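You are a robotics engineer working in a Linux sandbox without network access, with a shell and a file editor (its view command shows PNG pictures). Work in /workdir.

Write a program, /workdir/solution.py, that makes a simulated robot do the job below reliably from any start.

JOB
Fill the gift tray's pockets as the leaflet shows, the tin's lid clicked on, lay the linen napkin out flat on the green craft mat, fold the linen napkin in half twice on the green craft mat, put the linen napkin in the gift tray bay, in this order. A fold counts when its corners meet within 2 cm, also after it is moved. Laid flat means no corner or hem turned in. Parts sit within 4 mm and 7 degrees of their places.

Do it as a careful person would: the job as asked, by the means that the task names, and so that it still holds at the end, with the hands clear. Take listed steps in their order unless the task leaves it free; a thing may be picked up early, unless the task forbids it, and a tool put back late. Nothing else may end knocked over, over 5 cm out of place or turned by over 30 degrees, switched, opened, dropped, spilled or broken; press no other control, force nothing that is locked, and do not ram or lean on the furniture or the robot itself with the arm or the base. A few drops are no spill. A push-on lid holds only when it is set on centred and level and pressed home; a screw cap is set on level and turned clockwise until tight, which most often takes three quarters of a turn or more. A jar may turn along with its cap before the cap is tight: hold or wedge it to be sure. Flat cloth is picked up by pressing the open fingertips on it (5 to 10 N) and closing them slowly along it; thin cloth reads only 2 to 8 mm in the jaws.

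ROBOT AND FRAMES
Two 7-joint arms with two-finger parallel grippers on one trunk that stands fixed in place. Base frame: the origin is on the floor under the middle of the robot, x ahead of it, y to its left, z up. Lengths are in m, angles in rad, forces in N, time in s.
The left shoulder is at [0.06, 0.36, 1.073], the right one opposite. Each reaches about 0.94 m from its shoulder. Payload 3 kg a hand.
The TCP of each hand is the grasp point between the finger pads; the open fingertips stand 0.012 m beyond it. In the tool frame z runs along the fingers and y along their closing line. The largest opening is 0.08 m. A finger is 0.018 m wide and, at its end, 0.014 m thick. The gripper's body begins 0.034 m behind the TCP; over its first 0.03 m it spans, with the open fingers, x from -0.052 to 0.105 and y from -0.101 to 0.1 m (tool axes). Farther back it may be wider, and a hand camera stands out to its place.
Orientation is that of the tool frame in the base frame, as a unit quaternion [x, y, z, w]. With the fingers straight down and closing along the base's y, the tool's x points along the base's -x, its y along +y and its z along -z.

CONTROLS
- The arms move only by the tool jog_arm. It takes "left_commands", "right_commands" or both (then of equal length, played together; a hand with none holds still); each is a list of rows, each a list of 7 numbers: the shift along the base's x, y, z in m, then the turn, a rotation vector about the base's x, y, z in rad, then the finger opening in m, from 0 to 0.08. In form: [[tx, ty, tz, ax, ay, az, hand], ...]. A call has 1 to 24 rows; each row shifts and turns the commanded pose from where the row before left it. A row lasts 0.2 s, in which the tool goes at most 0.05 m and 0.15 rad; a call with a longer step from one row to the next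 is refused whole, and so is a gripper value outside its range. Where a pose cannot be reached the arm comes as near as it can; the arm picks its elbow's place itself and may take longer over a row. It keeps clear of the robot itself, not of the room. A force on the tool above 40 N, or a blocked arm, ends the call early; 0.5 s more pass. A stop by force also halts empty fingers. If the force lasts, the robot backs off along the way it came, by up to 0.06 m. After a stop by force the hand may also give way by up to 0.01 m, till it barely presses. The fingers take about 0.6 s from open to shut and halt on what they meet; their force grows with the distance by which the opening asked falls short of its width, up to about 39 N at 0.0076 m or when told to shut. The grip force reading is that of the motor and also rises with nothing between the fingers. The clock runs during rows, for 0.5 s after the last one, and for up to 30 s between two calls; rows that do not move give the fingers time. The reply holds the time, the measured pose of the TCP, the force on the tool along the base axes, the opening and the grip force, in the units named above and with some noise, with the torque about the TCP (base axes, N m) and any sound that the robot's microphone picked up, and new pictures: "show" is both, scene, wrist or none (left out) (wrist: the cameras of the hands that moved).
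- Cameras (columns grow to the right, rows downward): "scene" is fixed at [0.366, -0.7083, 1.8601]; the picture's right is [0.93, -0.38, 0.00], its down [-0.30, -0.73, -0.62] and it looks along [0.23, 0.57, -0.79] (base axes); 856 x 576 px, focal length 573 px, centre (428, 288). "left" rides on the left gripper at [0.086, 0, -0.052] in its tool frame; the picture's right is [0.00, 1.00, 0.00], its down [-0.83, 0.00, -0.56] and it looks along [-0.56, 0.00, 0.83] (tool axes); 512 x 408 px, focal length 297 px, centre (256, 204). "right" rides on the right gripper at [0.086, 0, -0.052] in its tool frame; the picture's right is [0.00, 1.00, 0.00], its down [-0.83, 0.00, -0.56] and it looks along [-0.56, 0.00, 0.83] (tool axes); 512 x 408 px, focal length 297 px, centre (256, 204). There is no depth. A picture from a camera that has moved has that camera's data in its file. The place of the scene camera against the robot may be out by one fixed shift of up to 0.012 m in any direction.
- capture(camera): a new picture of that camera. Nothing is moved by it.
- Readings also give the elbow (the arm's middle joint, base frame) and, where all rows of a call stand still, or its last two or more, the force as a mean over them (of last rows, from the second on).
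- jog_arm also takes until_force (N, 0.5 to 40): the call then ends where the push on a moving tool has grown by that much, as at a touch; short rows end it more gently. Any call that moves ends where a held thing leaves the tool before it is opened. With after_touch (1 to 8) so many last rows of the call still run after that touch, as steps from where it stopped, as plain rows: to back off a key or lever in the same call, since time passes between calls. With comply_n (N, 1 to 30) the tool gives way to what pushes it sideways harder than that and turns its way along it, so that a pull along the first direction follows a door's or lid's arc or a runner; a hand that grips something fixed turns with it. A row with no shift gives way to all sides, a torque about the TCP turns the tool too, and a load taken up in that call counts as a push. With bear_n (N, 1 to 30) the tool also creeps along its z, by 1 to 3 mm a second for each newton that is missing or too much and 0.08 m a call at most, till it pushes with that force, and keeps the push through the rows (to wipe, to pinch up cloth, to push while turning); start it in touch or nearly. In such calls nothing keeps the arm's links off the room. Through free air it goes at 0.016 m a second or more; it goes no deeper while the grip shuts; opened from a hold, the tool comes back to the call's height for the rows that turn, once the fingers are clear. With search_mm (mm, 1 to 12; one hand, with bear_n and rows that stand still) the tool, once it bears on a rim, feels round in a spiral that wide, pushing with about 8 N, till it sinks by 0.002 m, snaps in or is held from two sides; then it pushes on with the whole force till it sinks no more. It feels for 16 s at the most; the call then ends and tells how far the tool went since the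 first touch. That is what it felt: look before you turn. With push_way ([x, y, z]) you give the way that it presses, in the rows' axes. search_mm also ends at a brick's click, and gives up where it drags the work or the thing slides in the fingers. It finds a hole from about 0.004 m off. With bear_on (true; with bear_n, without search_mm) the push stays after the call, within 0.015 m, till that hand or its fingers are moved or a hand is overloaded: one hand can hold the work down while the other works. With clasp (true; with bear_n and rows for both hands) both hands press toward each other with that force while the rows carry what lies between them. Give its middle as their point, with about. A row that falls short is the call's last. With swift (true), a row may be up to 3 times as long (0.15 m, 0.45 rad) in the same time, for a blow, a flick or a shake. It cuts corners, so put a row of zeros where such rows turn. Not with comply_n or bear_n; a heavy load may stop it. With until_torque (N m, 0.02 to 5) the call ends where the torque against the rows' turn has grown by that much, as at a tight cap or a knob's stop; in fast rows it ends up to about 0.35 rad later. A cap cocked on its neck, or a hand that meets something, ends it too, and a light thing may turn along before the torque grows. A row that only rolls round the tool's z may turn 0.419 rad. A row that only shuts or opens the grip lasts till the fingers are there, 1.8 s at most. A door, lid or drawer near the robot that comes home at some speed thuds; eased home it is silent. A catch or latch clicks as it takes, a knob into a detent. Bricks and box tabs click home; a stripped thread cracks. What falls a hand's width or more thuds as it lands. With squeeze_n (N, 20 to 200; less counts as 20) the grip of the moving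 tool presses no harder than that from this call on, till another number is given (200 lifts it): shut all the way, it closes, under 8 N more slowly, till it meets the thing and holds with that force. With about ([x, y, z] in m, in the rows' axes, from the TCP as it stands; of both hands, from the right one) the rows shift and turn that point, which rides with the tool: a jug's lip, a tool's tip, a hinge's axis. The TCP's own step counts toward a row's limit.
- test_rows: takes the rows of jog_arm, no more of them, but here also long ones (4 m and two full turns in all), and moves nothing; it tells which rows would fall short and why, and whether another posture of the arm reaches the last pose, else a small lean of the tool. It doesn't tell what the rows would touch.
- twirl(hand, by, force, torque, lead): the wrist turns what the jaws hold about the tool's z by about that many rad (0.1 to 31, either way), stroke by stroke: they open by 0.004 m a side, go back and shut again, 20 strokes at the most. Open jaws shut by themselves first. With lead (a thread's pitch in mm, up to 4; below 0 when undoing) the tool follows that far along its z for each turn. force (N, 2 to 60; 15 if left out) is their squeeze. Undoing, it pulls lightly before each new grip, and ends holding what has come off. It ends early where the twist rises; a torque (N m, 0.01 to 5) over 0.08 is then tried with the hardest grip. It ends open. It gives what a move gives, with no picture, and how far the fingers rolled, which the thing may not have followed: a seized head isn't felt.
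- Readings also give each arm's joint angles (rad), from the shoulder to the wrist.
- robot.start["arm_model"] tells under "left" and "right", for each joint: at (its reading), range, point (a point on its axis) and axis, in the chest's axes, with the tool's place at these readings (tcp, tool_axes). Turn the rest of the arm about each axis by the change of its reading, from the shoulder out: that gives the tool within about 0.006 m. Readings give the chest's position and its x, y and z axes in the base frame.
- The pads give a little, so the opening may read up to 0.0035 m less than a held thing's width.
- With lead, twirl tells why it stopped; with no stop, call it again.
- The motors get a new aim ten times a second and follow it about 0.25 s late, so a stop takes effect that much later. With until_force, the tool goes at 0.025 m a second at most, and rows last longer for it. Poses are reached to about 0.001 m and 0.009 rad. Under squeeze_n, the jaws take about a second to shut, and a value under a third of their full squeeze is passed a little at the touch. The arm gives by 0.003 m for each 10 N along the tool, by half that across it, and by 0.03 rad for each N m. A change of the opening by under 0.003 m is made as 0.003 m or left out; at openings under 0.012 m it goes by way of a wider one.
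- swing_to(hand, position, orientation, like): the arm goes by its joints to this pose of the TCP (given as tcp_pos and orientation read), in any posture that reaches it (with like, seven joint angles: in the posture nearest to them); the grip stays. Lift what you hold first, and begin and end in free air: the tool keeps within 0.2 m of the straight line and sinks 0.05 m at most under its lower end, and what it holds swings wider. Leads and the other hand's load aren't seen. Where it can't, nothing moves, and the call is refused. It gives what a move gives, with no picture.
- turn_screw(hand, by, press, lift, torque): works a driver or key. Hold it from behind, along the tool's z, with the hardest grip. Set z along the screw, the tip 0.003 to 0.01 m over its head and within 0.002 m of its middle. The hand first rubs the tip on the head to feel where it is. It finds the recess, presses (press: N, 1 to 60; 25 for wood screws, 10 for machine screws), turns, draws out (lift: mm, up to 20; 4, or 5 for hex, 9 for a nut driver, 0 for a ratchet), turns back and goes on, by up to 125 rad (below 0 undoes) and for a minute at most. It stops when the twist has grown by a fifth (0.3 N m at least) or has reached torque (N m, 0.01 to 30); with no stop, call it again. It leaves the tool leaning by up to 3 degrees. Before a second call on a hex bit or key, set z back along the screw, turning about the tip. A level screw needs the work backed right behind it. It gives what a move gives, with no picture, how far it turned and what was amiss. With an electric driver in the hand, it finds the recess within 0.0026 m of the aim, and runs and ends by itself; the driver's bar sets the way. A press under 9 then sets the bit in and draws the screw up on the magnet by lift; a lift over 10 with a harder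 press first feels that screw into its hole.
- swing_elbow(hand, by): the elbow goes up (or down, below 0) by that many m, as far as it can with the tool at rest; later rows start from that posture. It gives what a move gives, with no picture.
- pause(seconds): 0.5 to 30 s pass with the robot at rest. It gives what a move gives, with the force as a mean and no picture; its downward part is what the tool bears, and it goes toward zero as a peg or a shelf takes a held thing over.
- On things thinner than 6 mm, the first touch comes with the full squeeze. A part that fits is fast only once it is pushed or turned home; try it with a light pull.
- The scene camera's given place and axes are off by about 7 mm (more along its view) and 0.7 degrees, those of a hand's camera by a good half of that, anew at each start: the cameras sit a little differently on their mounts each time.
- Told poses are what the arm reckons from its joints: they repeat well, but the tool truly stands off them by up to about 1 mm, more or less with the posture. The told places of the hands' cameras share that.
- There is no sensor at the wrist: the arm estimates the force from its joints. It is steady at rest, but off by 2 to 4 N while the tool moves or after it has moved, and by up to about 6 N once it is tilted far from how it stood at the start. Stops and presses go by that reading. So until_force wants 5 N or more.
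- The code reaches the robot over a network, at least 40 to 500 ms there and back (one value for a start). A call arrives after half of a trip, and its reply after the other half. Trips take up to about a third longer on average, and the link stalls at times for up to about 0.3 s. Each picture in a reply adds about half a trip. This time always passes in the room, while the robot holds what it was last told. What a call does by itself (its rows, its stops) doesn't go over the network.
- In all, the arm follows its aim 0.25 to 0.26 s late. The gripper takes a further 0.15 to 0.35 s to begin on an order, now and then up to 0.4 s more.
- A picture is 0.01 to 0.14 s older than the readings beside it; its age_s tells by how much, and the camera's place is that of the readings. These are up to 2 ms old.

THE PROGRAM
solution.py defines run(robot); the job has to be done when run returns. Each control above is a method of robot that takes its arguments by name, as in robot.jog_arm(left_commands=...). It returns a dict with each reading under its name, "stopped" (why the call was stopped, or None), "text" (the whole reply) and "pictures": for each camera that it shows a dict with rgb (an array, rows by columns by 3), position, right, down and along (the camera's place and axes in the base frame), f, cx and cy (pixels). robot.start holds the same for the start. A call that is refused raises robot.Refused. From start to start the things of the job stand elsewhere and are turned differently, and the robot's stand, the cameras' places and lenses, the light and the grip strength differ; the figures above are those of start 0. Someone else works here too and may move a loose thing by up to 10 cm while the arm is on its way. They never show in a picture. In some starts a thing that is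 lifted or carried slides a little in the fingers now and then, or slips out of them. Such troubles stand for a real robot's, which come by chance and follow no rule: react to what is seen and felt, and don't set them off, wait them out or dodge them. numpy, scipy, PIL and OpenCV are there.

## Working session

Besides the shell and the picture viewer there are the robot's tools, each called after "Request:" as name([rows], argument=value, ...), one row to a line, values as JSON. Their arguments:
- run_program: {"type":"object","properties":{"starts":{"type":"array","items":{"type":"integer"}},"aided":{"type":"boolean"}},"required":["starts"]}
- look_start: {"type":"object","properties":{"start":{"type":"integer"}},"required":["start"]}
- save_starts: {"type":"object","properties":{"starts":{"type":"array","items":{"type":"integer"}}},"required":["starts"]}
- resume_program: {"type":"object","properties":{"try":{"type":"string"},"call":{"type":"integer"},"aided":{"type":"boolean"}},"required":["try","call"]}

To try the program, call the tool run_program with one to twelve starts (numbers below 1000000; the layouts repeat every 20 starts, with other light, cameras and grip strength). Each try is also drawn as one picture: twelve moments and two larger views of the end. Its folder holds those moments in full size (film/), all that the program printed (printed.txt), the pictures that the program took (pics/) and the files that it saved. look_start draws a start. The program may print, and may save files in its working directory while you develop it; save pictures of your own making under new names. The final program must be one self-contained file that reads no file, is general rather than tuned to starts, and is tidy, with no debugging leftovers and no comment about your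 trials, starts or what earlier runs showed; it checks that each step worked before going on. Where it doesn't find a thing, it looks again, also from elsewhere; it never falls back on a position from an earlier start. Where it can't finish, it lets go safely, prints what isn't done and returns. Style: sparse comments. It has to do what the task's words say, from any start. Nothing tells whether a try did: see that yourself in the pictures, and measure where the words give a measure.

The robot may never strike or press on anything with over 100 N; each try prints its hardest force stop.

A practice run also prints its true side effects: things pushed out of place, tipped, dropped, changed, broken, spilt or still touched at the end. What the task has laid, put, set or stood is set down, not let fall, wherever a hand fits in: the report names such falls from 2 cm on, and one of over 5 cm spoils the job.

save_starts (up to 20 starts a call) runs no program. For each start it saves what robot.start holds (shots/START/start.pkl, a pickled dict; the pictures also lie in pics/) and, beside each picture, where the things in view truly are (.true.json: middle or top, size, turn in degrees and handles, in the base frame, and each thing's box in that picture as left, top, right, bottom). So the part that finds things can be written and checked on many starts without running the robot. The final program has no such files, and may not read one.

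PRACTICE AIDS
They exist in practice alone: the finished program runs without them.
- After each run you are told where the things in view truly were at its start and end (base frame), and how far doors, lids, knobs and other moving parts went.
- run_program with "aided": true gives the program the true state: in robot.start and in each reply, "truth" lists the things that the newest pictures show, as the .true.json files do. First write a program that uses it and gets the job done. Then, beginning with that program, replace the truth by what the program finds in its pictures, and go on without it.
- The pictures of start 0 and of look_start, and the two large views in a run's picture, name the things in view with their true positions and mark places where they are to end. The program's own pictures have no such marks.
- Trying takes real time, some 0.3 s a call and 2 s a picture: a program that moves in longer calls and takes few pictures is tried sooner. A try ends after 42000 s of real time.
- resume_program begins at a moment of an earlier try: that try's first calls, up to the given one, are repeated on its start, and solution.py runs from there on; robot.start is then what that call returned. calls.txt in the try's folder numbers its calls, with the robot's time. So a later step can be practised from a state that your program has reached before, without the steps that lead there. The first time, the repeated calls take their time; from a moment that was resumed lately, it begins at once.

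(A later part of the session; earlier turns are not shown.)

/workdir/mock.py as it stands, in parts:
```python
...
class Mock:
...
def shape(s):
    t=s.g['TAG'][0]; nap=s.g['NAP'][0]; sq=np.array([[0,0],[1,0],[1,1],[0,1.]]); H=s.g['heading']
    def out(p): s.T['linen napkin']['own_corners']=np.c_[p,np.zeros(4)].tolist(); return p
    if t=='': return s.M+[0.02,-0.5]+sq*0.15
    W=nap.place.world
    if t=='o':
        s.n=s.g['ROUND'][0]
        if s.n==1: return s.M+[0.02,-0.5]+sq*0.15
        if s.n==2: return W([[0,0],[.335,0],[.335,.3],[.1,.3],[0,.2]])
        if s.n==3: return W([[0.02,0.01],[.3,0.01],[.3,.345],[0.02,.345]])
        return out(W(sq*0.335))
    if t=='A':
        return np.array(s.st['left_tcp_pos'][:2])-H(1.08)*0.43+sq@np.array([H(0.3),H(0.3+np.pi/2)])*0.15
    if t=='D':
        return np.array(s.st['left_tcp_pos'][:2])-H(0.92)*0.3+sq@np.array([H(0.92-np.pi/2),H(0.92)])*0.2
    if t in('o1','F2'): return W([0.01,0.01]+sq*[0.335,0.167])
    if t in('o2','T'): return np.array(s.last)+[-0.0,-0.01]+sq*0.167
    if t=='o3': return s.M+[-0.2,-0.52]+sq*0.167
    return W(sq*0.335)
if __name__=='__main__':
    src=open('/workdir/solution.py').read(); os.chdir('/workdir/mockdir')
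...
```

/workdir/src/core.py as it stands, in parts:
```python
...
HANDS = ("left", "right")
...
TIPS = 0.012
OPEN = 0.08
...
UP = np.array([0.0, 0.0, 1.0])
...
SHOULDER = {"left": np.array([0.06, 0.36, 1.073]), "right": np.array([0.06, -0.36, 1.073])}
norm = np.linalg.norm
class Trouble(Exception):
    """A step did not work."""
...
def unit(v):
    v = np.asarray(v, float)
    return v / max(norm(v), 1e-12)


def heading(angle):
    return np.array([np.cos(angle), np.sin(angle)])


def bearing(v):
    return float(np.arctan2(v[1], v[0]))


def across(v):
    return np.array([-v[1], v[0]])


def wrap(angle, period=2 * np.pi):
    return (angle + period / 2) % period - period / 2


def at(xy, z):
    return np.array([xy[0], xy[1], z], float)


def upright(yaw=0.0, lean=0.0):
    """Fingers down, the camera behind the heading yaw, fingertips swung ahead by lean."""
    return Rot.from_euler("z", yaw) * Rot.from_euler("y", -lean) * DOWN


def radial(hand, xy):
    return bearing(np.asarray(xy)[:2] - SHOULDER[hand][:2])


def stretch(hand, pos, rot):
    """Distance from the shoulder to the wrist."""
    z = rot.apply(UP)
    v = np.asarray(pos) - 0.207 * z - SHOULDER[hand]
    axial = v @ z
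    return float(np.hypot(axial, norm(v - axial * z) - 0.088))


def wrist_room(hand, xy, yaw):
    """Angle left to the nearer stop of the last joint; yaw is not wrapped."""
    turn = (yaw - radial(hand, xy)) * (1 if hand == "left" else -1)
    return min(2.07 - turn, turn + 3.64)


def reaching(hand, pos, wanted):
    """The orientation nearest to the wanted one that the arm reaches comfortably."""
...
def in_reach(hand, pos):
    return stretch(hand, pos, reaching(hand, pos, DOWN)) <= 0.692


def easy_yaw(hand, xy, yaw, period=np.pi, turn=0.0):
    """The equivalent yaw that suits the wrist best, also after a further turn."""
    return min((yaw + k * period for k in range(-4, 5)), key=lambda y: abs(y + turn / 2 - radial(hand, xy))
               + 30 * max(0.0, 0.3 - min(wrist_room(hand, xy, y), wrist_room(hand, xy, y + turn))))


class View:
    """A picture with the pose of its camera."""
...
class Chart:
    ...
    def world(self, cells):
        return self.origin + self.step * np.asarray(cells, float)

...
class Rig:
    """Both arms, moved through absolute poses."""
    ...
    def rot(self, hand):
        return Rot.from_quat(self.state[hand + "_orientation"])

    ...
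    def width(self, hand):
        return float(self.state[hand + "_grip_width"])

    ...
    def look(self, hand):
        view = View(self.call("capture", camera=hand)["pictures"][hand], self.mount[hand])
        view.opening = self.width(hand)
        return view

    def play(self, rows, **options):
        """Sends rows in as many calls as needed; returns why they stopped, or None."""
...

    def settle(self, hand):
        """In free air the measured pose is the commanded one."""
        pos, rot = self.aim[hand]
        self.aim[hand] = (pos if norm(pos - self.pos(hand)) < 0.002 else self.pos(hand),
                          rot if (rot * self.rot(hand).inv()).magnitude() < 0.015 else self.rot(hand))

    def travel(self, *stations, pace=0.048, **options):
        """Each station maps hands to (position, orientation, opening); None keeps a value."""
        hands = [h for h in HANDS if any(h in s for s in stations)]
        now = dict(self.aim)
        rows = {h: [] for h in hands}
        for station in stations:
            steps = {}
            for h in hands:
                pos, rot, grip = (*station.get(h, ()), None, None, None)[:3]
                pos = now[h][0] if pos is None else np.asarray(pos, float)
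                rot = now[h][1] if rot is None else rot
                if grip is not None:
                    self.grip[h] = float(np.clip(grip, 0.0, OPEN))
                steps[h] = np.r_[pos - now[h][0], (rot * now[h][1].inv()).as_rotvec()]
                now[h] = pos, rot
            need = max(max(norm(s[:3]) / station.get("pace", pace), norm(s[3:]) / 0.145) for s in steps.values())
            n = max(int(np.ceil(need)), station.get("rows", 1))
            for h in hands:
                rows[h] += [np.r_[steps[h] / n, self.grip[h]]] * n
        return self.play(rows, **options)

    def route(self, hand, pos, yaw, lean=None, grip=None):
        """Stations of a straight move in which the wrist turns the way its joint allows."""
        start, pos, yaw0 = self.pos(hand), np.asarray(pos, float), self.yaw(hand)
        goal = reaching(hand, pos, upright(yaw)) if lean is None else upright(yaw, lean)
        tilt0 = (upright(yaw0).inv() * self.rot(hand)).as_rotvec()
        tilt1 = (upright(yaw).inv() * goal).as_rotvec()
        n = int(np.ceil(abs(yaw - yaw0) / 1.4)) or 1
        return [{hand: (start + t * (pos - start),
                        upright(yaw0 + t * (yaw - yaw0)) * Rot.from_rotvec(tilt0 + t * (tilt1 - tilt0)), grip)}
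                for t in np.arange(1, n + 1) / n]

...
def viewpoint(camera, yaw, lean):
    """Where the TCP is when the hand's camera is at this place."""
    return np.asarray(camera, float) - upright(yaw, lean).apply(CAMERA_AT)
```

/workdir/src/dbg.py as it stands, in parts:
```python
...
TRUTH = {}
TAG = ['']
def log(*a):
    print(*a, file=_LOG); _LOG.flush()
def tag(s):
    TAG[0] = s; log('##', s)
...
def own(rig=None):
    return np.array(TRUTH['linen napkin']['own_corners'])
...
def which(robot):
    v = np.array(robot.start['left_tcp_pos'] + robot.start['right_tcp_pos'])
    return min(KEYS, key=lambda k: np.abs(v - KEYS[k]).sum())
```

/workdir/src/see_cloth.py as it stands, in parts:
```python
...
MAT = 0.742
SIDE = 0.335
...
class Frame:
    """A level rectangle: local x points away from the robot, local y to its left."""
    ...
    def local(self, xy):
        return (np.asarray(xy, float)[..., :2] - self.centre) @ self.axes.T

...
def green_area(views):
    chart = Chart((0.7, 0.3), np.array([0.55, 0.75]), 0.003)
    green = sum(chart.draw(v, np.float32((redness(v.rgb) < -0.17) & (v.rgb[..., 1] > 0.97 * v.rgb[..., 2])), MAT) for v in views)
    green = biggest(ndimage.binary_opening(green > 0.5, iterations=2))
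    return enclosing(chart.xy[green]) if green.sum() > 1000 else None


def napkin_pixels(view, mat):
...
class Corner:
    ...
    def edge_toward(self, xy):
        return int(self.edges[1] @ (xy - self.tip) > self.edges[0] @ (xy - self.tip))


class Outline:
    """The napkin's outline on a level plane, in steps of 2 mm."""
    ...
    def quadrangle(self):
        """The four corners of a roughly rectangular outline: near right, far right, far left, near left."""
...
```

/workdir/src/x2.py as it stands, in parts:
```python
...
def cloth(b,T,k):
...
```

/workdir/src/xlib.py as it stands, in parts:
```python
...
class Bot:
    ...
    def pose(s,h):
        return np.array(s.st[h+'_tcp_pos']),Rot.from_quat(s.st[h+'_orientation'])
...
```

View /workdir/v/a.png

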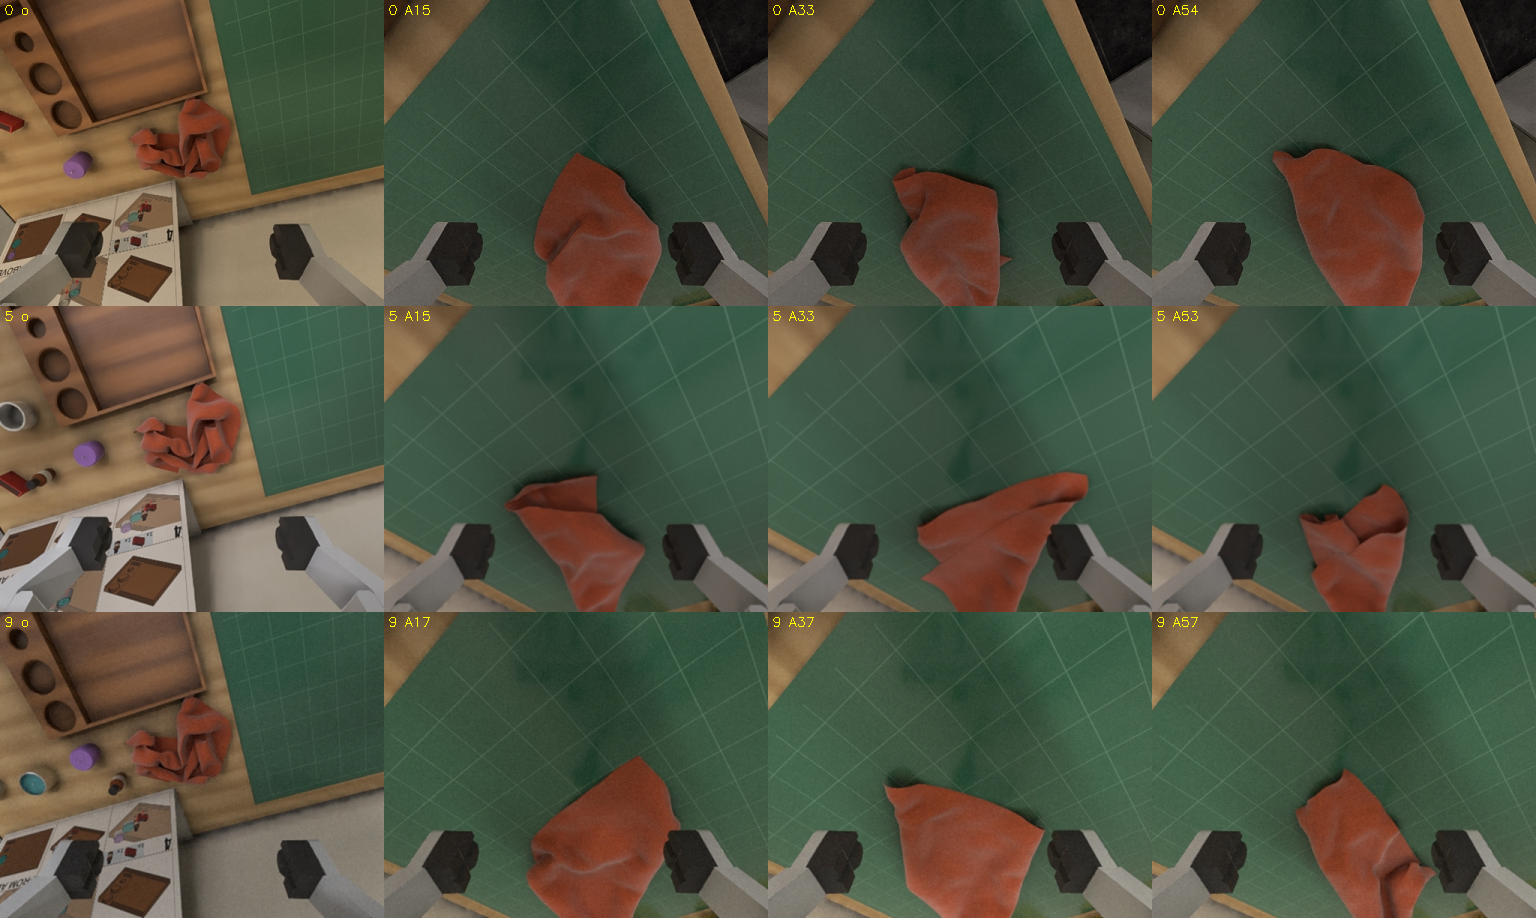

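```bash
cd /workdir && cp src/cloth.py src/cloth_v2.py && python3 - <<'E'
s=open('src/core.py').read()
a=s.index('    def settle(self, hand):'); b=s.index('    def travel(')
s=s[:a]+'''    def settle(self, *hands):
        """At rest in free air, the measured pose is the commanded one."""
        self.aim.update({h: (self.pos(h), self.rot(h)) for h in hands})

'''+s[b:]
s=s.replace('''        start, pos, yaw0 = self.pos(hand), np.asarray(pos, float), self.yaw(hand)
''','''        start, pos, yaw0 = self.pos(hand), np.asarray(pos, float), self.yaw(hand)
''')
open('src/core.py','w').write(s)
E
cat > src/cloth.py <<'E'


# ---------------------------------------------------------------- handling the napkin

TOUCH = MAT + TIPS
BITE = 0.06
LAP = 0.010
INSET = 0.007
SQUARE = np.pi / 2


def stance(hand, xy, yaw, floor=MAT, lean=0.0):
    """The pose that presses both fingertips down at xy, or None where it is out of reach."""
    for lean in sorted(np.radians(np.arange(-31, 23)), key=lambda a: abs(a - lean)):
        ahead = TIPS * np.sin(lean) - 0.007 * np.clip(lean / 0.1, -1, 1)
        pos = at(xy - ahead * heading(yaw), floor - 0.0007 + TIPS * np.cos(lean) + 0.007 * abs(np.sin(lean)))
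        if 0.26 < stretch(hand, pos, upright(yaw, lean)) < 0.694:
            return pos, upright(yaw, lean), lean
    return None


class Pinch:
    """Where and how a hand pinches; slide is the way it goes while it shuts."""

    def __init__(self, hand, xy, yaw, opening, slide=(0, 0), floor=MAT, lean=0.0):
        self.hand, self.xy, self.yaw, self.opening = hand, np.asarray(xy, float), yaw, opening
        self.slide = np.asarray(slide, float)
        self.pose = stance(hand, self.xy, yaw, floor, lean)

    def footprint(self):
        reach = self.opening / 2 + 0.014
        return Frame(self.xy, self.yaw, (0, 0)).world([[x, y] for x in (-0.009, 0.009) for y in (-reach, 0, reach)])


def hem_pinch(hand, tip, along, inward, bite, turn=0.0, lean=0.0):
    """One fingertip draws the corner along the hem to the other; the camera is outside where the wrist allows."""
    inward = across(along) * np.sign(across(along) @ inward)
    xy = tip + along * (LAP + bite / 2) + inward * INSET
    yaw = easy_yaw(hand, xy, bearing(inward), 2 * np.pi, turn)
    if min(wrist_room(hand, xy, yaw), wrist_room(hand, xy, yaw + turn)) < 0.3:
        yaw, lean = easy_yaw(hand, xy, yaw, np.pi, turn), -lean
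    return Pinch(hand, xy, yaw, bite, along * 0.45 * bite, lean=lean)


def end_pinch(hand, shape, tip, bite):
    """Closes from an end of any shape toward the cloth behind it."""
    along = unit(shape.points[norm(shape.points - tip, axis=1) < 0.09].mean(0) - tip)
    xy = tip + along * (LAP + bite / 2)
    return Pinch(hand, xy, easy_yaw(hand, xy, bearing(along) + SQUARE, turn=0.7), bite, along * 0.3 * bite)


class Hold:
    """Cloth held taut between the hands; its angle is the bearing from the right hand to the left one."""

    def __init__(self, rig, width=None, squared=True, lean=0.0):
        span = (rig.pos("left") - rig.pos("right"))[:2]
        self.angle, self.width, self.lean = bearing(span), width or norm(span), lean
        self.yaws = {h: rig.yaw(h) - self.angle for h in HANDS}
        if squared:
            self.yaws = {h: yaw - wrap(yaw, np.pi) for h, yaw in self.yaws.items()}

    def places(self, xy, angle, width=None):
        half = (width or self.width) / 2 * heading(angle)
        return {h: xy + (half if h == "left" else -half) for h in self.yaws}

    def station(self, xy, heights, angle, width=None):
        station = {}
        for (hand, place), z in zip(self.places(xy, angle, width).items(), np.broadcast_to(heights, 2)):
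            station[hand] = at(place, z), reaching(hand, at(place, z), upright(angle + self.yaws[hand], self.lean))
        return station

    def within_reach(self, xy, z, angle):
        for _ in range(30):
            place = self.places(xy, angle).get("right")
            if place is None or in_reach("right", at(place, z)):
                break
            xy = xy - 0.01 * heading(radial("right", place))
        return xy


class Napkin:
    """The work on the napkin."""

    def __init__(self, rig, tray):
        self.rig, self.tray, self.mat, self.place = rig, tray, None, None
        self.bite, self.missed = V["bite"], []

    # ------------------------------------------------------------ looking

    def view_from(self, xy, height, hand="left"):
        rig, xy, lean = self.rig, np.asarray(xy, float), np.radians(-20)
        yaw = float(np.clip(radial(hand, xy), -0.3, 0.3)) if hand == "left" else radial(hand, xy)
        pos = viewpoint(at(xy - heading(yaw) * height * 0.15, MAT + height), yaw, lean)
        while stretch(hand, pos, upright(yaw, lean)) > 0.68:
            pos, lean = pos - at(heading(radial(hand, pos)) * 0.015, 0), lean + 0.03
        rig.travel(*rig.route(hand, pos, yaw, lean, OPEN))
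        return rig.look(hand)

    def find_mat(self, views):
        """Finds the mat and on it the napkin's place, whose origin is the corner that both arms reach."""
        mat = green_area(views)
        for _ in range(4):
            views = views + [self.view_from(np.array([0.6, 0.4]) if mat is None else mat.centre - [0.02, 0], 0.58)]
            found = green_area(views[-1:])
            mat = found if found is not None and found.half.min() > 0.255 else green_area(views)
            if mat is not None and mat.half.min() > 0.255:
                self.mat, self.place = mat, Frame(mat.world(0.012 - mat.half), mat.yaw, (0, 0))
                while norm(self.place.world([0, SIDE]) - SHOULDER["left"][:2]) < 0.32:
                    self.place.centre = self.place.world([0.005, 0])
                log("mat", mat.centre, mat.yaw, mat.half, "origin", self.place.centre)  #DBG
                return
        raise Trouble("the mat was not found")

    def outline(self, view, z=MAT + 0.002):
        mask = napkin_pixels(view, self.mat)
        shape = None if mask is None else Outline(view, mask, z)
        if shape is not None:  #DBG
            log("outline", round(shape.area / SIDE ** 2, 3), [(c.tip.round(3).tolist(), int(c.angle), np.round(c.lengths, 2).tolist(), round(float(c.doubt), 1)) for c in shape.corners if c.doubt < 6])  #DBG
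        return shape

    def survey(self, xy, height=0.44):
        for guess, above in ((xy, height), (self.mat.centre, 0.56), (self.tray.world([0.2, 0.06]), 0.5), (self.tray.centre, 0.5)):
            shape = self.outline(self.view_from(guess, above))
            if shape is not None and (shape.seen.mean() < 0.98 or norm(shape.centre - guess) > 0.12):
                shape = self.outline(self.view_from(shape.centre, height + 0.03))
            if shape is not None and shape.area > 0.004:
                return shape
        raise Trouble("the napkin was not found")

    def peek(self, xy):
        """The right hand looks at an end that trails near xy."""
        self.move(*self.rig.route("right", at(xy, TOUCH + 0.15), radial("right", xy), None, OPEN))
        return self.seen(self.rig.look("right"))

    def seen(self, view):
        shape = self.outline(view)
        if shape is None:
            raise Trouble("the napkin was not seen")
        return shape

    # ------------------------------------------------------------ moves

    def move(self, *stations, **options):
        stopped = self.rig.travel(*stations, **options)
        if stopped:
            raise Trouble(f"a move ended early: {stopped}")

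    def park(self):
        rig = self.rig
        pos = rig.pos("right")
        rig.travel({"right": (at(pos, max(pos[2], 0.88)),)}, *rig.route("right", at([0.40, self.tray.centre[1] - 0.3], 1.0), 0.3, 0.0))

    def fits(self, pinch):
        feet = pinch.footprint()
        return bool(pinch.pose and not self.tray.holds(feet, -0.006).any() and self.tray.local(pinch.xy)[1] > 0.03
                    and self.mat.local(feet)[:, 0].min() > -self.mat.half[0] - 0.025)

    def set_down(self, poses):
        """Lowers fingertips on to cloth; many layers may stop them early."""
        self.move({h: (pose[0] + UP * 0.014, pose[1]) for h, pose in poses.items()} | {"pace": 0.03}, {"rows": 1})
        self.rig.settle(*poses)
        for _ in range(2):
            if not self.rig.travel({h: pose[:2] for h, pose in poses.items()} | {"pace": 0.004}):
                break

    def pinch(self, *pinches, above=0.05):
        rig = self.rig
        if any(p.pose is None for p in pinches):
            raise Trouble("the napkin is out of reach")
        for p in pinches:
            self.move(*rig.route(p.hand, p.pose[0] + UP * above, p.yaw, p.pose[2], p.opening))
        self.set_down({p.hand: p.pose for p in pinches})
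        openings = [*np.arange(pinches[0].opening - 0.007, 0.012, -0.007), 0.0, 0.0]
        rig.play({p.hand: [[*(p.slide / len(openings)), 0, 0, 0, 0.02 * (-1) ** i, o] for i, o in enumerate(openings)] for p in pinches})
        rig.grip.update({p.hand: 0.0 for p in pinches})
        rig.travel({p.hand: (rig.pos(p.hand) + UP * 0.03,) for p in pinches} | {"pace": 0.015})
        if V.get("peep"):  #DBG
            [rig.look(p.hand) for p in pinches]  #DBG
        self.missed += [p.xy for p in pinches if not self.holds(p.hand)]
        self.check(*(p.hand for p in pinches))

    def holds(self, hand):
        return self.rig.grip[hand] < 0.01 and self.rig.width(hand) >= 0.0011

    def check(self, *hands):
        for hand in hands:
            if not self.holds(hand):
                raise Trouble(f"the {hand} hand holds no cloth")

    def drop(self, *hands):
        rig = self.rig
        rig.travel({h: (None, None, 0.04) for h in hands} | {"rows": 4}, {h: (rig.pos(h) + UP * 0.07,) for h in hands})

    def abandon(self):
        """Sets down on the mat whatever the hands still hold."""
        rig = self.rig
        for hand in ("right", "left"):
            pos = rig.pos(hand)
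            if self.holds(hand):
                xy = pos[:2] if hand == "right" else self.mat.world(np.clip(self.mat.local(pos), 0.1 - self.mat.half, self.mat.half - 0.1))
                rig.travel(*rig.route(hand, at(xy, pos[2]), rig.yaw(hand)))
                rig.travel(*rig.route(hand, at(xy, min(pos[2], TOUCH + 0.04)), rig.yaw(hand)), pace=0.03)
            self.drop(hand)
            if hand == "right":
                self.park()

    def glide(self, hold, xy, z, angle):
        """Carries the hold gently, rising first."""
        now = np.array([self.rig.pos(h) for h in hold.yaws])
        span = now[0] - now[-1]
        start = np.r_[now.mean(0)[:2], hold.angle, norm(span[:2]), now[0, 2], now[-1, 2]]
        way = np.r_[xy, angle, hold.width, z, z] - start
        n = 4 + int(max(norm(way[:2]) + abs(way[2]) * hold.width / 2, abs(way[2]) * 0.35, abs(way[4])) / 0.03)
        stations = []
        for t in np.arange(1, n + 1) / n:
            s = start + way * np.repeat([0.5 - 0.5 * np.cos(np.pi * t), np.sin(SQUARE * t)], (4, 2))
            stations.append(hold.station(s[:2], s[4:], s[2], s[3]))
        self.move(*stations, {"rows": 3})
        self.rig.settle(*hold.yaws)
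        hold.angle = angle
        self.check(*hold.yaws)

    def draw(self, hold, origin, way, angle, path):
        """Lifts the cloth clear, then draws it along a path of distances from the origin and heights."""
        path = [(hold.within_reach(origin + way * d, TOUCH + z, angle), TOUCH + z, angle) for d, z in path]
        self.glide(hold, *path[0])
        if V.get("peep"):  #DBG
            self.rig.look("left")  #DBG
        self.move(*(hold.station(*p) for p in path[1:]), pace=V.get("pace", 0.035))
        self.check(*hold.yaws)

    def stances(self, hold, xy, angle, floor=MAT):
        poses = {h: stance(h, place, angle + hold.yaws[h], floor, hold.lean) for h, place in hold.places(xy, angle).items()}
        return None if None in poses.values() else poses

    def spread(self, poses, shift, opening):
        """Sets the pinches down and opens them on the cloth, which smooths their pleats out again."""
        rig = self.rig
        if poses is None:
            raise Trouble("the napkin cannot be set down here")
        self.set_down(poses)
        openings = [*np.linspace(0.014, opening, 8), opening]
        rig.play({h: [[*(np.asarray(shift) / len(openings)), 0, 0, 0, 0, o] for o in openings] for h in poses})
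        rig.grip.update(dict.fromkeys(poses, opening))
        rig.travel({h: (rig.pos(h) + UP * 0.02,) for h in poses} | {"pace": 0.01}, {h: (rig.pos(h) + UP * 0.1,) for h in poses})

    # ------------------------------------------------------------ laying it out

    def lay(self, hold, hem, way):
        """Draws the napkin out behind the held hem, whose middle ends at hem."""
        hang, angle = SIDE - self.bite - LAP, self.mat.yaw + SQUARE
        end = hem - way * (SIDE - hang)
        self.draw(hold, end, way, angle, [(-hang - 0.085, hang + 0.04), (-hang - 0.02, hang - 0.035), (-0.16, 0.125), (-0.035, 0.03), (0, 0.014)])
        poses = self.stances(hold, end, angle)
        if poses and poses["right"][2] < 0.25:
            self.spread(poses, way * (self.bite / 2 + V["over"]), self.bite)
        else:
            self.drop(*HANDS)

    def lay_inward(self, hold):
        self.lay(hold, self.place.world([0, SIDE / 2]), -heading(self.mat.yaw))

    def lay_outward(self, hold):
        self.lay(hold, self.place.world([SIDE + 0.03, SIDE / 2]), heading(self.mat.yaw))

    def clean_hem(self, shape):
        """Pinches for two neighbouring corners, and whether the cloth lies ahead of them."""
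        options = []
        for a, b in itertools.permutations(shape.corners, 2):
            line, length = unit(b.tip - a.tip), norm(b.tip - a.tip)
            turn = wrap(self.mat.yaw + SQUARE - bearing(line))
            if not (-1.1 < turn < 0.8 and SIDE - 0.06 < length < SIDE + 0.02):
                continue
            ea, eb = a.edge_toward(b.tip), b.edge_toward(a.tip)
            ahead = a.inward @ across(line) < 0
            pinches = [hem_pinch(h, c.tip, c.edges[1 - e], c.inward, self.bite, turn) for h, c, e in (("left", b, eb), ("right", a, ea))]
            crooked = np.arccos(np.clip([a.edges[ea] @ line, b.edges[eb] @ -line], -1, 1)).max()
            doubt = a.doubt + b.doubt + ((SIDE - length) / 0.025) ** 2 + (crooked / 0.35) ** 2
            log("pair", a.tip, b.tip, round(length, 3), round(float(doubt), 1), ahead, list(map(self.fits, pinches)))  #DBG
            if doubt < 8 and ahead == (b.inward @ across(line) < 0) and all(map(self.fits, pinches)):
                options.append((doubt + 0.8 * (not ahead), pinches, ahead))
        return min(options, key=lambda o: o[0])[1:] if options else None

    def best(self, options):
        """The pinch with the lowest score that fits and has not just failed."""
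        options = [(score + 3 * sum(norm(p.xy - xy) < 0.02 for xy in self.missed), p) for score, p in options if self.fits(p)]
        if not options:
            raise Trouble("no end of the napkin can be pinched")
        return min(options, key=lambda o: o[0])[1]

    def loose_end(self, shape):
        """A pinch for the left hand at what looks most like a corner."""
        options = [(4 - norm(tip - shape.centre) / 0.04, end_pinch("left", shape, tip + 0.01 * unit(shape.centre - tip), 0.06)) for tip in shape.points[::5]]
        for c in shape.corners:
            for e in (0, 1):
                score = min(c.doubt, 5) - norm(c.tip - shape.centre) / 0.04 - min(c.lengths[e], 0.08) / 0.1
                options.append((score, hem_pinch("left", c.tip, c.edges[e], c.inward, self.bite)))
        return self.best(options)

    def trail(self, yaw):
        """The left hand draws the cloth over the mat, so that its lowest corner trails toward the right arm."""
        rig, way = self.rig, heading(self.mat.yaw + np.radians(68))
        aims = [self.place.world(np.array([0.10, 0.08]) * t) for t in np.arange(1, -0.5, -0.1)]
        aim = next((a for a in aims if norm(a - SHOULDER["right"][:2]) < 0.71), aims[-1])
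        poses = [at(aim + way * d, TOUCH + z) for d, z in ((-0.13, 0.47), (0.33, 0.09), (0.38, 0.08))]
        self.move({"left": (at(rig.pos("left"), TOUCH + 0.2),)}, *rig.route("left", poses[0], yaw), {"rows": 4})
        self.check("left")
        self.move(*({"left": (p, reaching("left", p, upright(yaw)))} for p in poses[1:]), pace=0.04)
        self.check("left")
        return aim, way

    def first_corner(self, pinch):
        """The right hand takes the corner that trails behind the left hand's pinch."""
        rig = self.rig
        tag("P")  #DBG
        self.pinch(pinch, above=0.08)
        yaw = easy_yaw("left", pinch.xy, bearing(pinch.slide) + np.radians(V["twist"]) - SQUARE, np.pi, 1.0)
        aim, way = self.trail(float(np.clip(rig.yaw("left") if V["twist"] == 0 else np.radians(V["twist"]), -2.6, 0.7)))
        for bite in (self.bite, 0.075):
            tag("A")  #DBG
            held, shape = rig.pos("left")[:2], self.peek(aim + 0.02 * way)
            points = shape.points[shape.seen & (norm(shape.points - aim, axis=1) < 0.3)]
            if not len(points):
                break
            hang = norm(points - held, axis=1).max()
            log("hang", hang)  #DBG
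            options = [(3 + (hang - norm(tip - held)) / 0.015, end_pinch("right", shape, tip, bite)) for tip in points[::3] if norm(tip - held) > hang - 0.03]
            for c in shape.corners:
                for e in (0, 1):
                    score = c.doubt + max(hang - norm(c.tip - held), 0) / 0.025 + 0.5 * (across(c.inward) @ c.edges[e] < 0) + (c.lengths[e] < 0.05)
                    options.append((score, hem_pinch("right", c.tip, c.edges[e], c.inward, bite, 0.7)))
            try:
                return self.pinch(self.best(o for o in options if o[0] < 6))
            except Trouble:
                log("A MISS"); print("a", end="")  #DBG
                self.drop("right")
        raise Trouble("no corner came free")

    def second_corner(self):
        """Both hands draw the cloth toward the robot; the left one changes to the corner that trails."""
        rig, hold = self.rig, Hold(self.rig, squared=False)
        tag("S3")  #DBG
        hold.width -= 0.008
        end = self.place.world([0.01, 0.03 + hold.width / 2])
        self.draw(hold, end, -heading(self.mat.yaw), self.mat.yaw + SQUARE, [(-0.38, 0.33), (-0.31, 0.25), (-0.16, 0.13), (-0.035, 0.04), (0, 0.025)])
        self.drop("left")
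        for bite in (self.bite, 0.075):
            tag("D")  #DBG
            held, shape = rig.pos("right")[:2], self.seen(self.view_from(self.place.world([0.22, 0.24]), 0.36))
            options = []
            for c in shape.corners:
                depth, away = self.place.local(c.tip)[0], norm(c.tip - held)
                if depth > 0.12 and 0.22 < away < 0.36:
                    edge = c.edges[1 - c.edge_toward(held)]
                    grip = hem_pinch("left", c.tip, edge, c.inward, bite, 0.8) if c.doubt < 4 else end_pinch("left", shape, c.tip, bite)
                    options.append((min(c.doubt, 4) + abs(away - 0.32) / 0.025 - depth / 0.06, grip))
            try:
                return self.pinch(self.best(options))
            except Trouble:
                log("D MISS"); print("d", end="")  #DBG
                self.drop("left")
        raise Trouble("no second corner came free")

    def is_flat(self, shape):
        quad = shape.quadrangle()
        if quad is None:
            return False
        sides = norm(quad - np.roll(quad, 1, 0), axis=1)
        dent = max(abs(cv2.pointPolygonTest(np.float32(quad * 1000), tuple(map(float, p * 1000)), True)) for p in shape.points) / 1000
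        log("flat?", sides, dent, shape.area / SIDE ** 2)  #DBG
        return sides.min() > SIDE - 0.018 and dent < 0.012 and shape.area > 0.93 * SIDE ** 2 and self.mat.holds(quad, -0.015).all()

    def flatten(self, guess):
        rig, lays = self.rig, 0
        for _ in range(V["rounds"]):
            tag("o")  #DBG
            shape = self.survey(guess)
            status()  #DBG
            if self.is_flat(shape):
                return shape
            hem, guess = self.clean_hem(shape) if lays < 3 else None, self.place.world([0.17, 0.19])
            try:
                if hem:
                    tag("L" if hem[1] else "R"); print(TAG[0], end="")  #DBG
                    lays += 1
                    self.pinch(*hem[0])
                    (self.lay_inward if hem[1] else self.lay_outward)(Hold(rig, SIDE - 2 * INSET + V["taut"]))
                else:
                    print("G", end="")  #DBG
                    lays = 0
                    self.first_corner(self.loose_end(shape))
                    self.second_corner()
                    tag("S4")  #DBG
                    self.lay_outward(Hold(rig, float(np.clip(norm(rig.pos("left") - rig.pos("right")), 0.27, SIDE - 2 * INSET))))
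                self.missed = []
                self.park()
            except Trouble as trouble:
                log("TROUBLE", trouble); print("!" + TAG[0], end=" ")  #DBG
                self.abandon()
        raise Trouble("the napkin could not be laid flat")

    # ------------------------------------------------------------ folding

    def take_end(self, right, left, into, lean=0.0):
        """Pinches two corners along the edges that lead into the cloth."""
        line = unit(left - right)
        self.pinch(hem_pinch("left", left, into, -line, self.bite, lean=lean), hem_pinch("right", right, into, line, self.bite, lean=lean))
        return Hold(self.rig, norm(left - right) - 2 * INSET + V["taut"], lean=lean)

    def lower_end(self, hold, hem, way, width):
        """Where the end that lies below the hands has its corners."""
        found = {}
        for hand, side in zip(HANDS, (1, -1)):
            guess = hem + across(way) * side * width / 2
            shape = self.outline(self.rig.look(hand if hand in hold.yaws else "left"))
            tips = [c.tip for c in (shape.corners if shape else []) if c.doubt < 6 and c.inward @ way > 0.2 and norm(c.tip - guess) < 0.06]
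            found[hand] = min(tips, key=lambda tip: norm(tip - guess)) if tips else None
            log("lower", hand, guess, found[hand])  #DBG
        return found

    def double(self, hold, hem, angle, width, floor, taken):
        """Lays the free half down from hem on, then brings the held end back on to it."""
        way, hang = -across(heading(angle)), SIDE - taken
        half = hang - SIDE / 2
        self.draw(hold, hem, way, angle, [(-0.05, hang + 0.04), (0.02, hang - 0.04), (0.15, half + 0.03), (0.23, half - 0.02), (0.18, half + 0.005),
                                          (SIDE / 4 + taken / 2 + 0.01, half * 0.85), (taken + 0.03, 0.06)])
        ends = self.lower_end(hold, hem, way, width)
        offsets = [ends[h] - across(way) * side * width / 2 for h, side in zip(HANDS, (1, -1)) if ends[h] is not None]
        if len(offsets) == 2:
            angle = angle + wrap(bearing(ends["left"] - ends["right"]) - angle)
        hem, way = np.mean(offsets, axis=0) if offsets else hem, -across(heading(angle))
        log("hem", hem, angle)  #DBG
        end = hem + way * (taken + V["short"])
        self.move(hold.station(end + way * 0.015, TOUCH + 0.03, angle), hold.station(end, TOUCH + 0.018, angle), pace=0.02)
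        return self.stances(hold, end, angle, floor), way
E
cat > src/x10.py <<'E'
V = {}
VAR = {}
for i, k in enumerate([5, 12, 7, 6, 1, 2, 19, 9, 14, 4, 11, 0]):
    VAR[k] = dict(rounds=6, peep=1, bite=[0.06, 0.05][(i // 6) % 2], twist=[0, -70, -115][i % 3], over=0.004, taut=0.0, short=0.0,
                  f2=['two', 'one'][i % 2], t=['crease', 'open', 'across'][(i // 2) % 3])
def status():
    print(TRUTH['linen napkin']['lies_open'], end=' ')
def gaps():
    c = own(); print(np.int32(sorted([1000 * norm(c[i] - c[j]) for i in range(4) for j in range(i)])).tolist(), end=' ')
class One(Hold):
    def __init__(self, rig, angle):
        self.angle, self.width, self.lean, self.yaws = angle, 0.0, 0.0, {'left': rig.yaw('left') - angle}
def sides(shape, toward):
    """right and left corner of the side that faces toward, and the way into the cloth"""
    q = shape.quadrangle()
    if q is None: raise Trouble('no quad')
    log('quad', q.round(3).tolist())
    i = max(range(4), key=lambda i: unit((q[i] + q[i - 1]) / 2 - q.mean(0)) @ toward)
    return q[i], q[i - 1], -across(unit(q[i - 1] - q[i]))
def fold1(nap, shape):
    tag('F1'); r, l, into = sides(shape, -heading(nap.mat.yaw))
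    hold = nap.take_end(r, l, into); angle = nap.mat.yaw + np.radians(65)
    hem = nap.place.world([0.0, 0.075]) + heading(angle) * SIDE / 2
    poses, way = nap.double(hold, hem, angle, SIDE, MAT + 0.002, nap.bite + LAP)
    nap.spread(poses, -way * (nap.bite / 2 + 0.002), nap.bite)
    nap.park(); tag('o1'); shape = nap.survey(hem + way * 0.08, 0.42); print('F1', end=' '); gaps()
    return shape, angle
def fold2(nap, shape, angle):
    rig = nap.rig; tag('F2'); r, l, into = sides(shape, -heading(angle)); width = norm(l - r)
    angle = nap.mat.yaw + np.radians(100); hem = nap.place.world([0.05, 0.14])
    if V['f2'] == 'two':
        hold = nap.take_end(r, l, into, np.arcsin((0.258 - width + 2 * INSET) / 0.38))
        poses, way = nap.double(hold, hem, angle, width, MAT + 0.005, nap.bite + LAP)
        nap.spread(poses, -way * (nap.bite / 2 + 0.002), nap.bite)
    else:
        nap.pinch(Pinch('left', (r + l) / 2 + into * 0.008, bearing(into), 0.078))
        poses, way = nap.double(One(rig, bearing(l - r)), hem, angle, width, MAT + 0.005, 0.008)
        nap.spread(poses, (0, 0), OPEN)
    nap.park(); tag('o2'); shape = nap.survey(hem + way * 0.08, 0.3); print('F2', V['f2'], end=' '); gaps()
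    return shape, way
def stow(nap, shape, way):
    rig = nap.rig; tag('T'); bay = nap.tray.world([0, 0.04]); sign = 1 if V['t'] == 'open' else -1
    r, l, into = sides(shape, -way * sign); mid = (r + l) / 2; way = -sign * heading(nap.mat.yaw)
    if V['t'] == 'across':
        nap.pinch(Pinch('left', mid + into * 0.012, bearing(-into) - SQUARE, 0.05, floor=MAT + 0.001)); taken, opening = 0.02, 0.05
    else:
        nap.pinch(Pinch('left', mid + into * 0.012, bearing(into * sign), 0.078, floor=MAT + 0.003)); taken, opening = 0.012, OPEN
    hold = One(rig, bearing(into * sign) + SQUARE); hang = 0.16 - taken; end = bay + way * (0.08 - taken); angle = nap.mat.yaw + SQUARE
    nap.move({'left': (at(rig.pos('left'), TOUCH + hang + 0.06),)}, pace=0.03)
    nap.draw(hold, end, way, angle, [(-hang - 0.03, hang + 0.06), (-hang - 0.015, hang + 0.01), (-0.08, 0.08), (-0.02, 0.035), (0, 0.025)])
    nap.spread(nap.stances(hold, end, angle, 0.745 + 0.005), (0, 0), opening)
    tag('o3'); nap.survey(bay, 0.3); print('T', V['t'], end=' '); gaps()
def run(robot):
    rig = Rig(robot); V.update(VAR[which(robot)]); log(V)
    try:
        rig.travel(*rig.route('right', [0.40, -0.3, 1.0], 0.3, 0.0))
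        nap = Napkin(rig, Frame((0, 0), 0, (0.113, 0.152)))
        nap.find_mat([View(robot.start['pictures']['left'])])
        nap.tray.centre = np.array(TRUTH['green craft mat']['top'][:2]) + [-0.12, -0.48]
        shape = nap.flatten(nap.mat.world([0.09, -0.41]))
        stow(nap, *fold2(nap, *fold1(nap, shape)))
    except Trouble as e: log('TROUBLE', e); print(TAG[0], str(e)[:60])
    except Exception: log(traceback.format_exc()); print(traceback.format_exc()[-300:])
E
sed -i '/yaw = easy_yaw("left", pinch.xy, bearing(pinch.slide)/d' src/cloth.py
cat src/core.py src/see_cloth.py src/cloth.py src/dbg.py src/x10.py > solution.py
python3 - <<'E'
s=open('/workdir/mock.py').read()
a=s.index("    if t=='A':"); b=s.index("if __name__")
s=s[:a]+'''    R=lambda a:np.array([H(a),H(a+np.pi/2)])
    if t=='A':
        return np.array(s.st['left_tcp_pos'][:2])-H(1.19)*0.36+sq@R(0.4)*0.15
    if t=='D':
        return np.array(s.st['right_tcp_pos'][:2])+H(0.7)*0.32+sq@R(0.7+np.pi/2)*0.2
    if t in('o1','F1') or t=='F2' and not s.g['NAP'][0].rig.grip['left']<0.01: return out(W([0,0.075])+(sq*[0.167,0.335])@R(np.radians(-25)))
    if t in('o2','T','F2'): return out(W([0.05,0.14])+((sq-[0,0.5])*0.165)@R(np.radians(10)))
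    if t=='o3': return s.M+[-0.2,-0.52]+sq*0.167
    return W(sq*0.335)
'''+s[b:]
s=s.replace("if s.n==3: return W([[0.02,0.01],[.3,0.01],[.3,.345],[0.02,.345]])","if s.n==3: return W([[0.03,0.0],[.3,0.0],[.3,.335],[0.03,.335]])")
open('/workdir/mock.py','w').write(s)
E
python3 mock.py 5 12 1 9 4 11 0 2>&1 | cut -c1-220 | uniq | head -90
```

```text
start 5
1 G  ! S4 right [0.682 0.135 0.754] 0.707 -0.9
  ! S4 right [0.686 0.135 0.754] 0.71 -0.9
  ! S4 right [0.689 0.135 0.754] 0.713 -0.9
  ! S4 right [0.693 0.135 0.754] 0.716 -0.91
  ! S4 right [0.697 0.135 0.754] 0.719 -0.91
  ! S4 right [0.697 0.135 0.76 ] 0.718 -0.91
  ! S4 right [0.697 0.135 0.767] 0.717 -0.91
  ! S4 right [0.697 0.135 0.774] 0.716 -0.91
  ! S4 right [0.697 0.135 0.814] 0.712 -0.91
  ! S4 right [0.697 0.135 0.854] 0.71 -0.91
  ! S4 right [0.697 0.135 0.88 ] 0.71 -0.91
1 R  ! R right [0.678 0.133 0.754] 0.706 -0.9
  ! R right [0.682 0.133 0.754] 0.708 -0.9
  ! R right [0.686 0.133 0.754] 0.711 -0.9
  ! R right [0.689 0.133 0.754] 0.714 -0.91
  ! R right [0.693 0.133 0.754] 0.717 -0.91
  ! R right [0.697 0.133 0.754] 0.72 -0.91
  ! R right [0.697 0.133 0.76 ] 0.719 -0.91
  ! R right [0.697 0.133 0.767] 0.718 -0.91
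  ! R right [0.697 0.133 0.774] 0.717 -0.91
  ! R right [0.697 0.133 0.814] 0.713 -0.91
  ! R right [0.697 0.133 0.854] 0.711 -0.91
  ! R right [0.697 0.133 0.88 ] 0.711 -0.91
1 L1 F1 [167, 167, 334, 335, 374, 374]   ! F2 left [0.395 0.23  0.805] 0.237 -0.07
F2 two [164, 164, 165, 165, 233, 233] T crease [164, 164, 165, 165, 233, 233]  t 223
start 12
1 G  ! S4 right [0.679 0.133 0.754] 0.708 -0.9
  ! S4 right [0.683 0.133 0.754] 0.711 -0.9
  ! S4 right [0.686 0.133 0.754] 0.714 -0.9
  ! S4 right [0.69  0.133 0.754] 0.717 -0.91
  ! S4 right [0.694 0.133 0.754] 0.72 -0.91
  ! S4 right [0.694 0.133 0.76 ] 0.719 -0.91
  ! S4 right [0.694 0.133 0.767] 0.718 -0.91
  ! S4 right [0.694 0.133 0.774] 0.717 -0.91
  ! S4 right [0.694 0.133 0.814] 0.713 -0.91
  ! S4 right [0.694 0.133 0.854] 0.711 -0.91
  ! S4 right [0.694 0.133 0.88 ] 0.711 -0.91
1 R  ! R right [0.679 0.132 0.754] 0.708 -0.9
  ! R right [0.683 0.132 0.754] 0.71 -0.9
  ! R right [0.686 0.132 0.754] 0.713 -0.91
  ! R right [0.69  0.132 0.754] 0.716 -0.91
  ! R right [0.694 0.132 0.754] 0.719 -0.91
  ! R right [0.694 0.132 0.76 ] 0.718 -0.91
  ! R right [0.694 0.132 0.767] 0.717 -0.91
  ! R right [0.694 0.132 0.774] 0.716 -0.91
  ! R right [0.694 0.132 0.814] 0.712 -0.91
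  ! R right [0.694 0.132 0.854] 0.71 -0.91
  ! R right [0.694 0.132 0.88 ] 0.71 -0.91
1 L1 F1 [166, 167, 334, 335, 374, 374] F2 one [164, 165, 165, 165, 233, 233] T crease [164, 165, 165, 165, 233, 233]  t 217
start 1
1 G1 R1 L1 F1 [167, 167, 335, 335, 374, 374] F2 two [164, 164, 165, 165, 233, 233] T across [164, 164, 165, 165, 233, 233]  t 220
start 9
1 G  ! S4 right [0.709 0.084 0.753] 0.707 -0.97
  ! S4 right [0.712 0.084 0.753] 0.71 -0.97
  ! S4 right [0.712 0.084 0.76 ] 0.709 -0.97
  ! S4 right [0.712 0.084 0.767] 0.708 -0.97
  ! S4 right [0.712 0.084 0.773] 0.707 -0.97
1 R  ! R right [0.709 0.082 0.753] 0.706 -0.97
  ! R right [0.712 0.082 0.753] 0.709 -0.98
  ! R right [0.712 0.082 0.76 ] 0.708 -0.98
  ! R right [0.712 0.082 0.767] 0.707 -0.98
  ! R right [0.712 0.082 0.773] 0.706 -0.98
1 L1 F1 [167, 167, 335, 335, 374, 374] F2 one [164, 164, 165, 165, 233, 233] T crease [164, 164, 165, 165, 233, 233]  t 214
start 4
1 G1 R1 L1 F1 [167, 167, 335, 335, 374, 374] F2 one [164, 164, 165, 165, 233, 233] T open [164, 164, 165, 165, 233, 233]  t 213
start 11
1 G1 R1 L1 F1 [166, 167, 334, 335, 374, 374] F2 two [164, 165, 165, 165, 233, 233] T across [164, 165, 165, 165, 233, 233]  t 216
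start 0
1 G1 G1 L1 F1 [166, 167, 334, 335, 374, 374] F2 one [164, 165, 165, 165, 233, 233] T across [164, 165, 165, 165, 233, 233]  t 249
```

```bash
cd /workdir && python3 - <<'E'
s=open('src/cloth.py').read()
s=s.replace('''    def stances(self, hold, xy, angle, floor=MAT):
        poses = {h: stance(h, place, angle + hold.yaws[h], floor, hold.lean) for h, place in hold.places(xy, angle).items()}
        return None if None in poses.values() else poses
''','''    def stances(self, hold, xy, angle, floor=MAT, shift=(0, 0)):
        """Poses for setting a hold down that stay in reach over a shift away from the robot."""
        poses = {h: stance(h, place + shift, angle + hold.yaws[h], floor, hold.lean) for h, place in hold.places(xy, angle).items()}
        return None if None in poses.values() else {h: (pose[0] - at(shift, 0), *pose[1:]) for h, pose in poses.items()}
''')
s=s.replace('''        poses = self.stances(hold, end, angle)
        if poses and poses["right"][2] < 0.25:
            self.spread(poses, way * (self.bite / 2 + V["over"]), self.bite)
''','''        shift = way * (self.bite / 2 + V["over"])
        poses = self.stances(hold, end, angle, MAT, shift * (way[0] > 0))
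        if poses and poses["right"][2] < 0.3:
            self.spread(poses, shift, self.bite)
''')
s=s.replace('[SIDE + 0.03, SIDE / 2]','[SIDE + 0.02, SIDE / 2]')
open('src/cloth.py','w').write(s)
s=open('src/x10.py').read()
s=s.replace('''    hem = nap.place.world([0.0, 0.075]) + heading(angle) * SIDE / 2
''','''    dx = next((d for d in (0.06, 0.04, 0.02) if norm(nap.place.world([d + 0.16, 0.045]) - SHOULDER['right'][:2]) < 0.76), 0.0)
    hem = nap.place.world([dx, 0.075]) + heading(angle) * SIDE / 2; nap.dx = dx
''')
open('src/x10.py','w').write(s)
s=open('mock.py').read()
s=s.replace("W([0,0.075])","W([getattr(nap,'dx',0),0.075])")
open('mock.py','w').write(s)
E
cat src/core.py src/see_cloth.py src/cloth.py src/dbg.py src/x10.py > solution.py; python3 mock.py 5 12 1 9 7 6 11 0 2>&1 | cut -c1-220 | uniq | head -60
```

```text
start 5
1 G1 R1 L1 F1 [166, 166, 334, 335, 374, 374]   ! F2 right [0.593 0.184 0.755] 0.705 -1.93
  ! F2 right [0.595 0.187 0.755] 0.707 -1.91
  ! F2 right [0.596 0.19  0.755] 0.711 -1.93
  ! F2 right [0.598 0.194 0.755] 0.713 -1.91
  ! F2 right [0.598 0.194 0.765] 0.712 -1.91
  ! F2 right [0.598 0.194 0.775] 0.71 -1.91
  ! F2 right [0.598 0.194 0.785] 0.709 -1.91
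F2 two [164, 164, 165, 165, 233, 233] T crease [164, 164, 165, 165, 233, 233]  t 224
start 12
1 G1 R1 L1 F1 [167, 167, 334, 335, 374, 374] F2 one [164, 165, 165, 165, 233, 233] T crease [164, 165, 165, 165, 233, 233]  t 218
start 1
1 G1 R1 L1 F1 [166, 166, 335, 335, 374, 374] F2 two [164, 164, 165, 165, 233, 233] T across [164, 164, 165, 165, 233, 233]  t 220
start 9
1 G1 R1 L1 F1 [166, 166, 335, 335, 374, 374] F2 one [164, 164, 165, 165, 233, 233] T crease [164, 164, 165, 165, 233, 233]  t 214
start 7
1 G1 R1 L1 F1 [166, 166, 334, 335, 374, 374]   ! F2 right [0.593 0.184 0.755] 0.705 -1.93
  ! F2 right [0.595 0.187 0.755] 0.707 -1.91
  ! F2 right [0.596 0.19  0.755] 0.711 -1.93
  ! F2 right [0.598 0.194 0.755] 0.713 -1.91
  ! F2 right [0.598 0.194 0.765] 0.712 -1.91
  ! F2 right [0.598 0.194 0.775] 0.71 -1.91
  ! F2 right [0.598 0.194 0.785] 0.709 -1.91
F2 two [164, 164, 165, 165, 233, 233] T open [164, 164, 165, 165, 233, 233]  t 224
start 6
1 G1 R1 L1 F1 [167, 167, 335, 335, 374, 374] F2 one [164, 165, 165, 165, 233, 233] T open [164, 165, 165, 165, 233, 233]  t 218
start 11
1 G1 R1 L1 F1 [167, 167, 334, 335, 374, 374]   ! wrists F2 0.24253157111795703
  ! wrists F2 0.24253157111795698
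  ! F2 right [0.607 0.179 0.755] 0.708 -1.95
  ! F2 right [0.608 0.182 0.755] 0.71 -1.93
  ! F2 right [0.609 0.185 0.755] 0.714 -1.94
  ! wrists F2 0.2425198786320685
  ! F2 right [0.609 0.185 0.765] 0.713 -1.94
  ! F2 right [0.609 0.185 0.775] 0.711 -1.94
  ! F2 right [0.609 0.185 0.785] 0.71 -1.94
  ! wrists F2 0.2425198786320685
F2 two [164, 165, 165, 165, 233, 233] T across [164, 165, 165, 165, 233, 233]  t 215
start 0
1 G1 G1 L1 F1 [166, 167, 334, 335, 374, 374] F2 one [164, 165, 165, 165, 233, 233] T across [164, 165, 165, 165, 233, 233]  t 248
```

```bash
cd /workdir && sed -i "s/f2=\['two', 'one'\]\[i % 2\]/f2='two' if k in (1, 2, 19, 6, 4) else 'one'/; s/t=\['crease', 'open', 'across'\]\[(i \/\/ 2) % 3\]/t=['crease', 'open', 'across'][(i + i \/\/ 3) % 3]/" src/x10.py && cat src/core.py src/see_cloth.py src/cloth.py src/dbg.py src/x10.py > solution.py; python3 mock.py 2 19 4 14 2>&1 | cut -c1-220 | uniq | head -30
```

```text
start 2
1 G  ! P left [ 0.701 -0.111  0.754] 0.706 -2.51
  ! P left [ 0.701 -0.114  0.754] 0.708 -2.48
  ! P left [ 0.701 -0.117  0.754] 0.71 -2.5
  ! P left [ 0.701 -0.117  0.764] 0.708 -2.5
  ! P left [ 0.701 -0.117  0.774] 0.707 -2.5
  ! P left [ 0.701 -0.117  0.784] 0.706 -2.5
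1 R1 L1 F1 [167, 167, 335, 335, 374, 374] F2 two [164, 165, 165, 165, 233, 233] T crease [164, 165, 165, 165, 233, 233]  t 223
start 19
1 G1 R1 L1 F1 [166, 166, 335, 335, 374, 374] F2 two [164, 164, 165, 165, 233, 233] T across [164, 164, 165, 165, 233, 233]  t 220
start 4
1 G1 R1 L1 F1 [166, 166, 335, 335, 374, 374] F2 two [164, 164, 165, 165, 233, 233] T crease [164, 164, 165, 165, 233, 233]  t 218
start 14
1 G1 R1 L1 F1 [167, 167, 334, 335, 374, 374] F2 one [164, 165, 165, 165, 233, 233] T open [164, 165, 165, 165, 233, 233]  t 220
```

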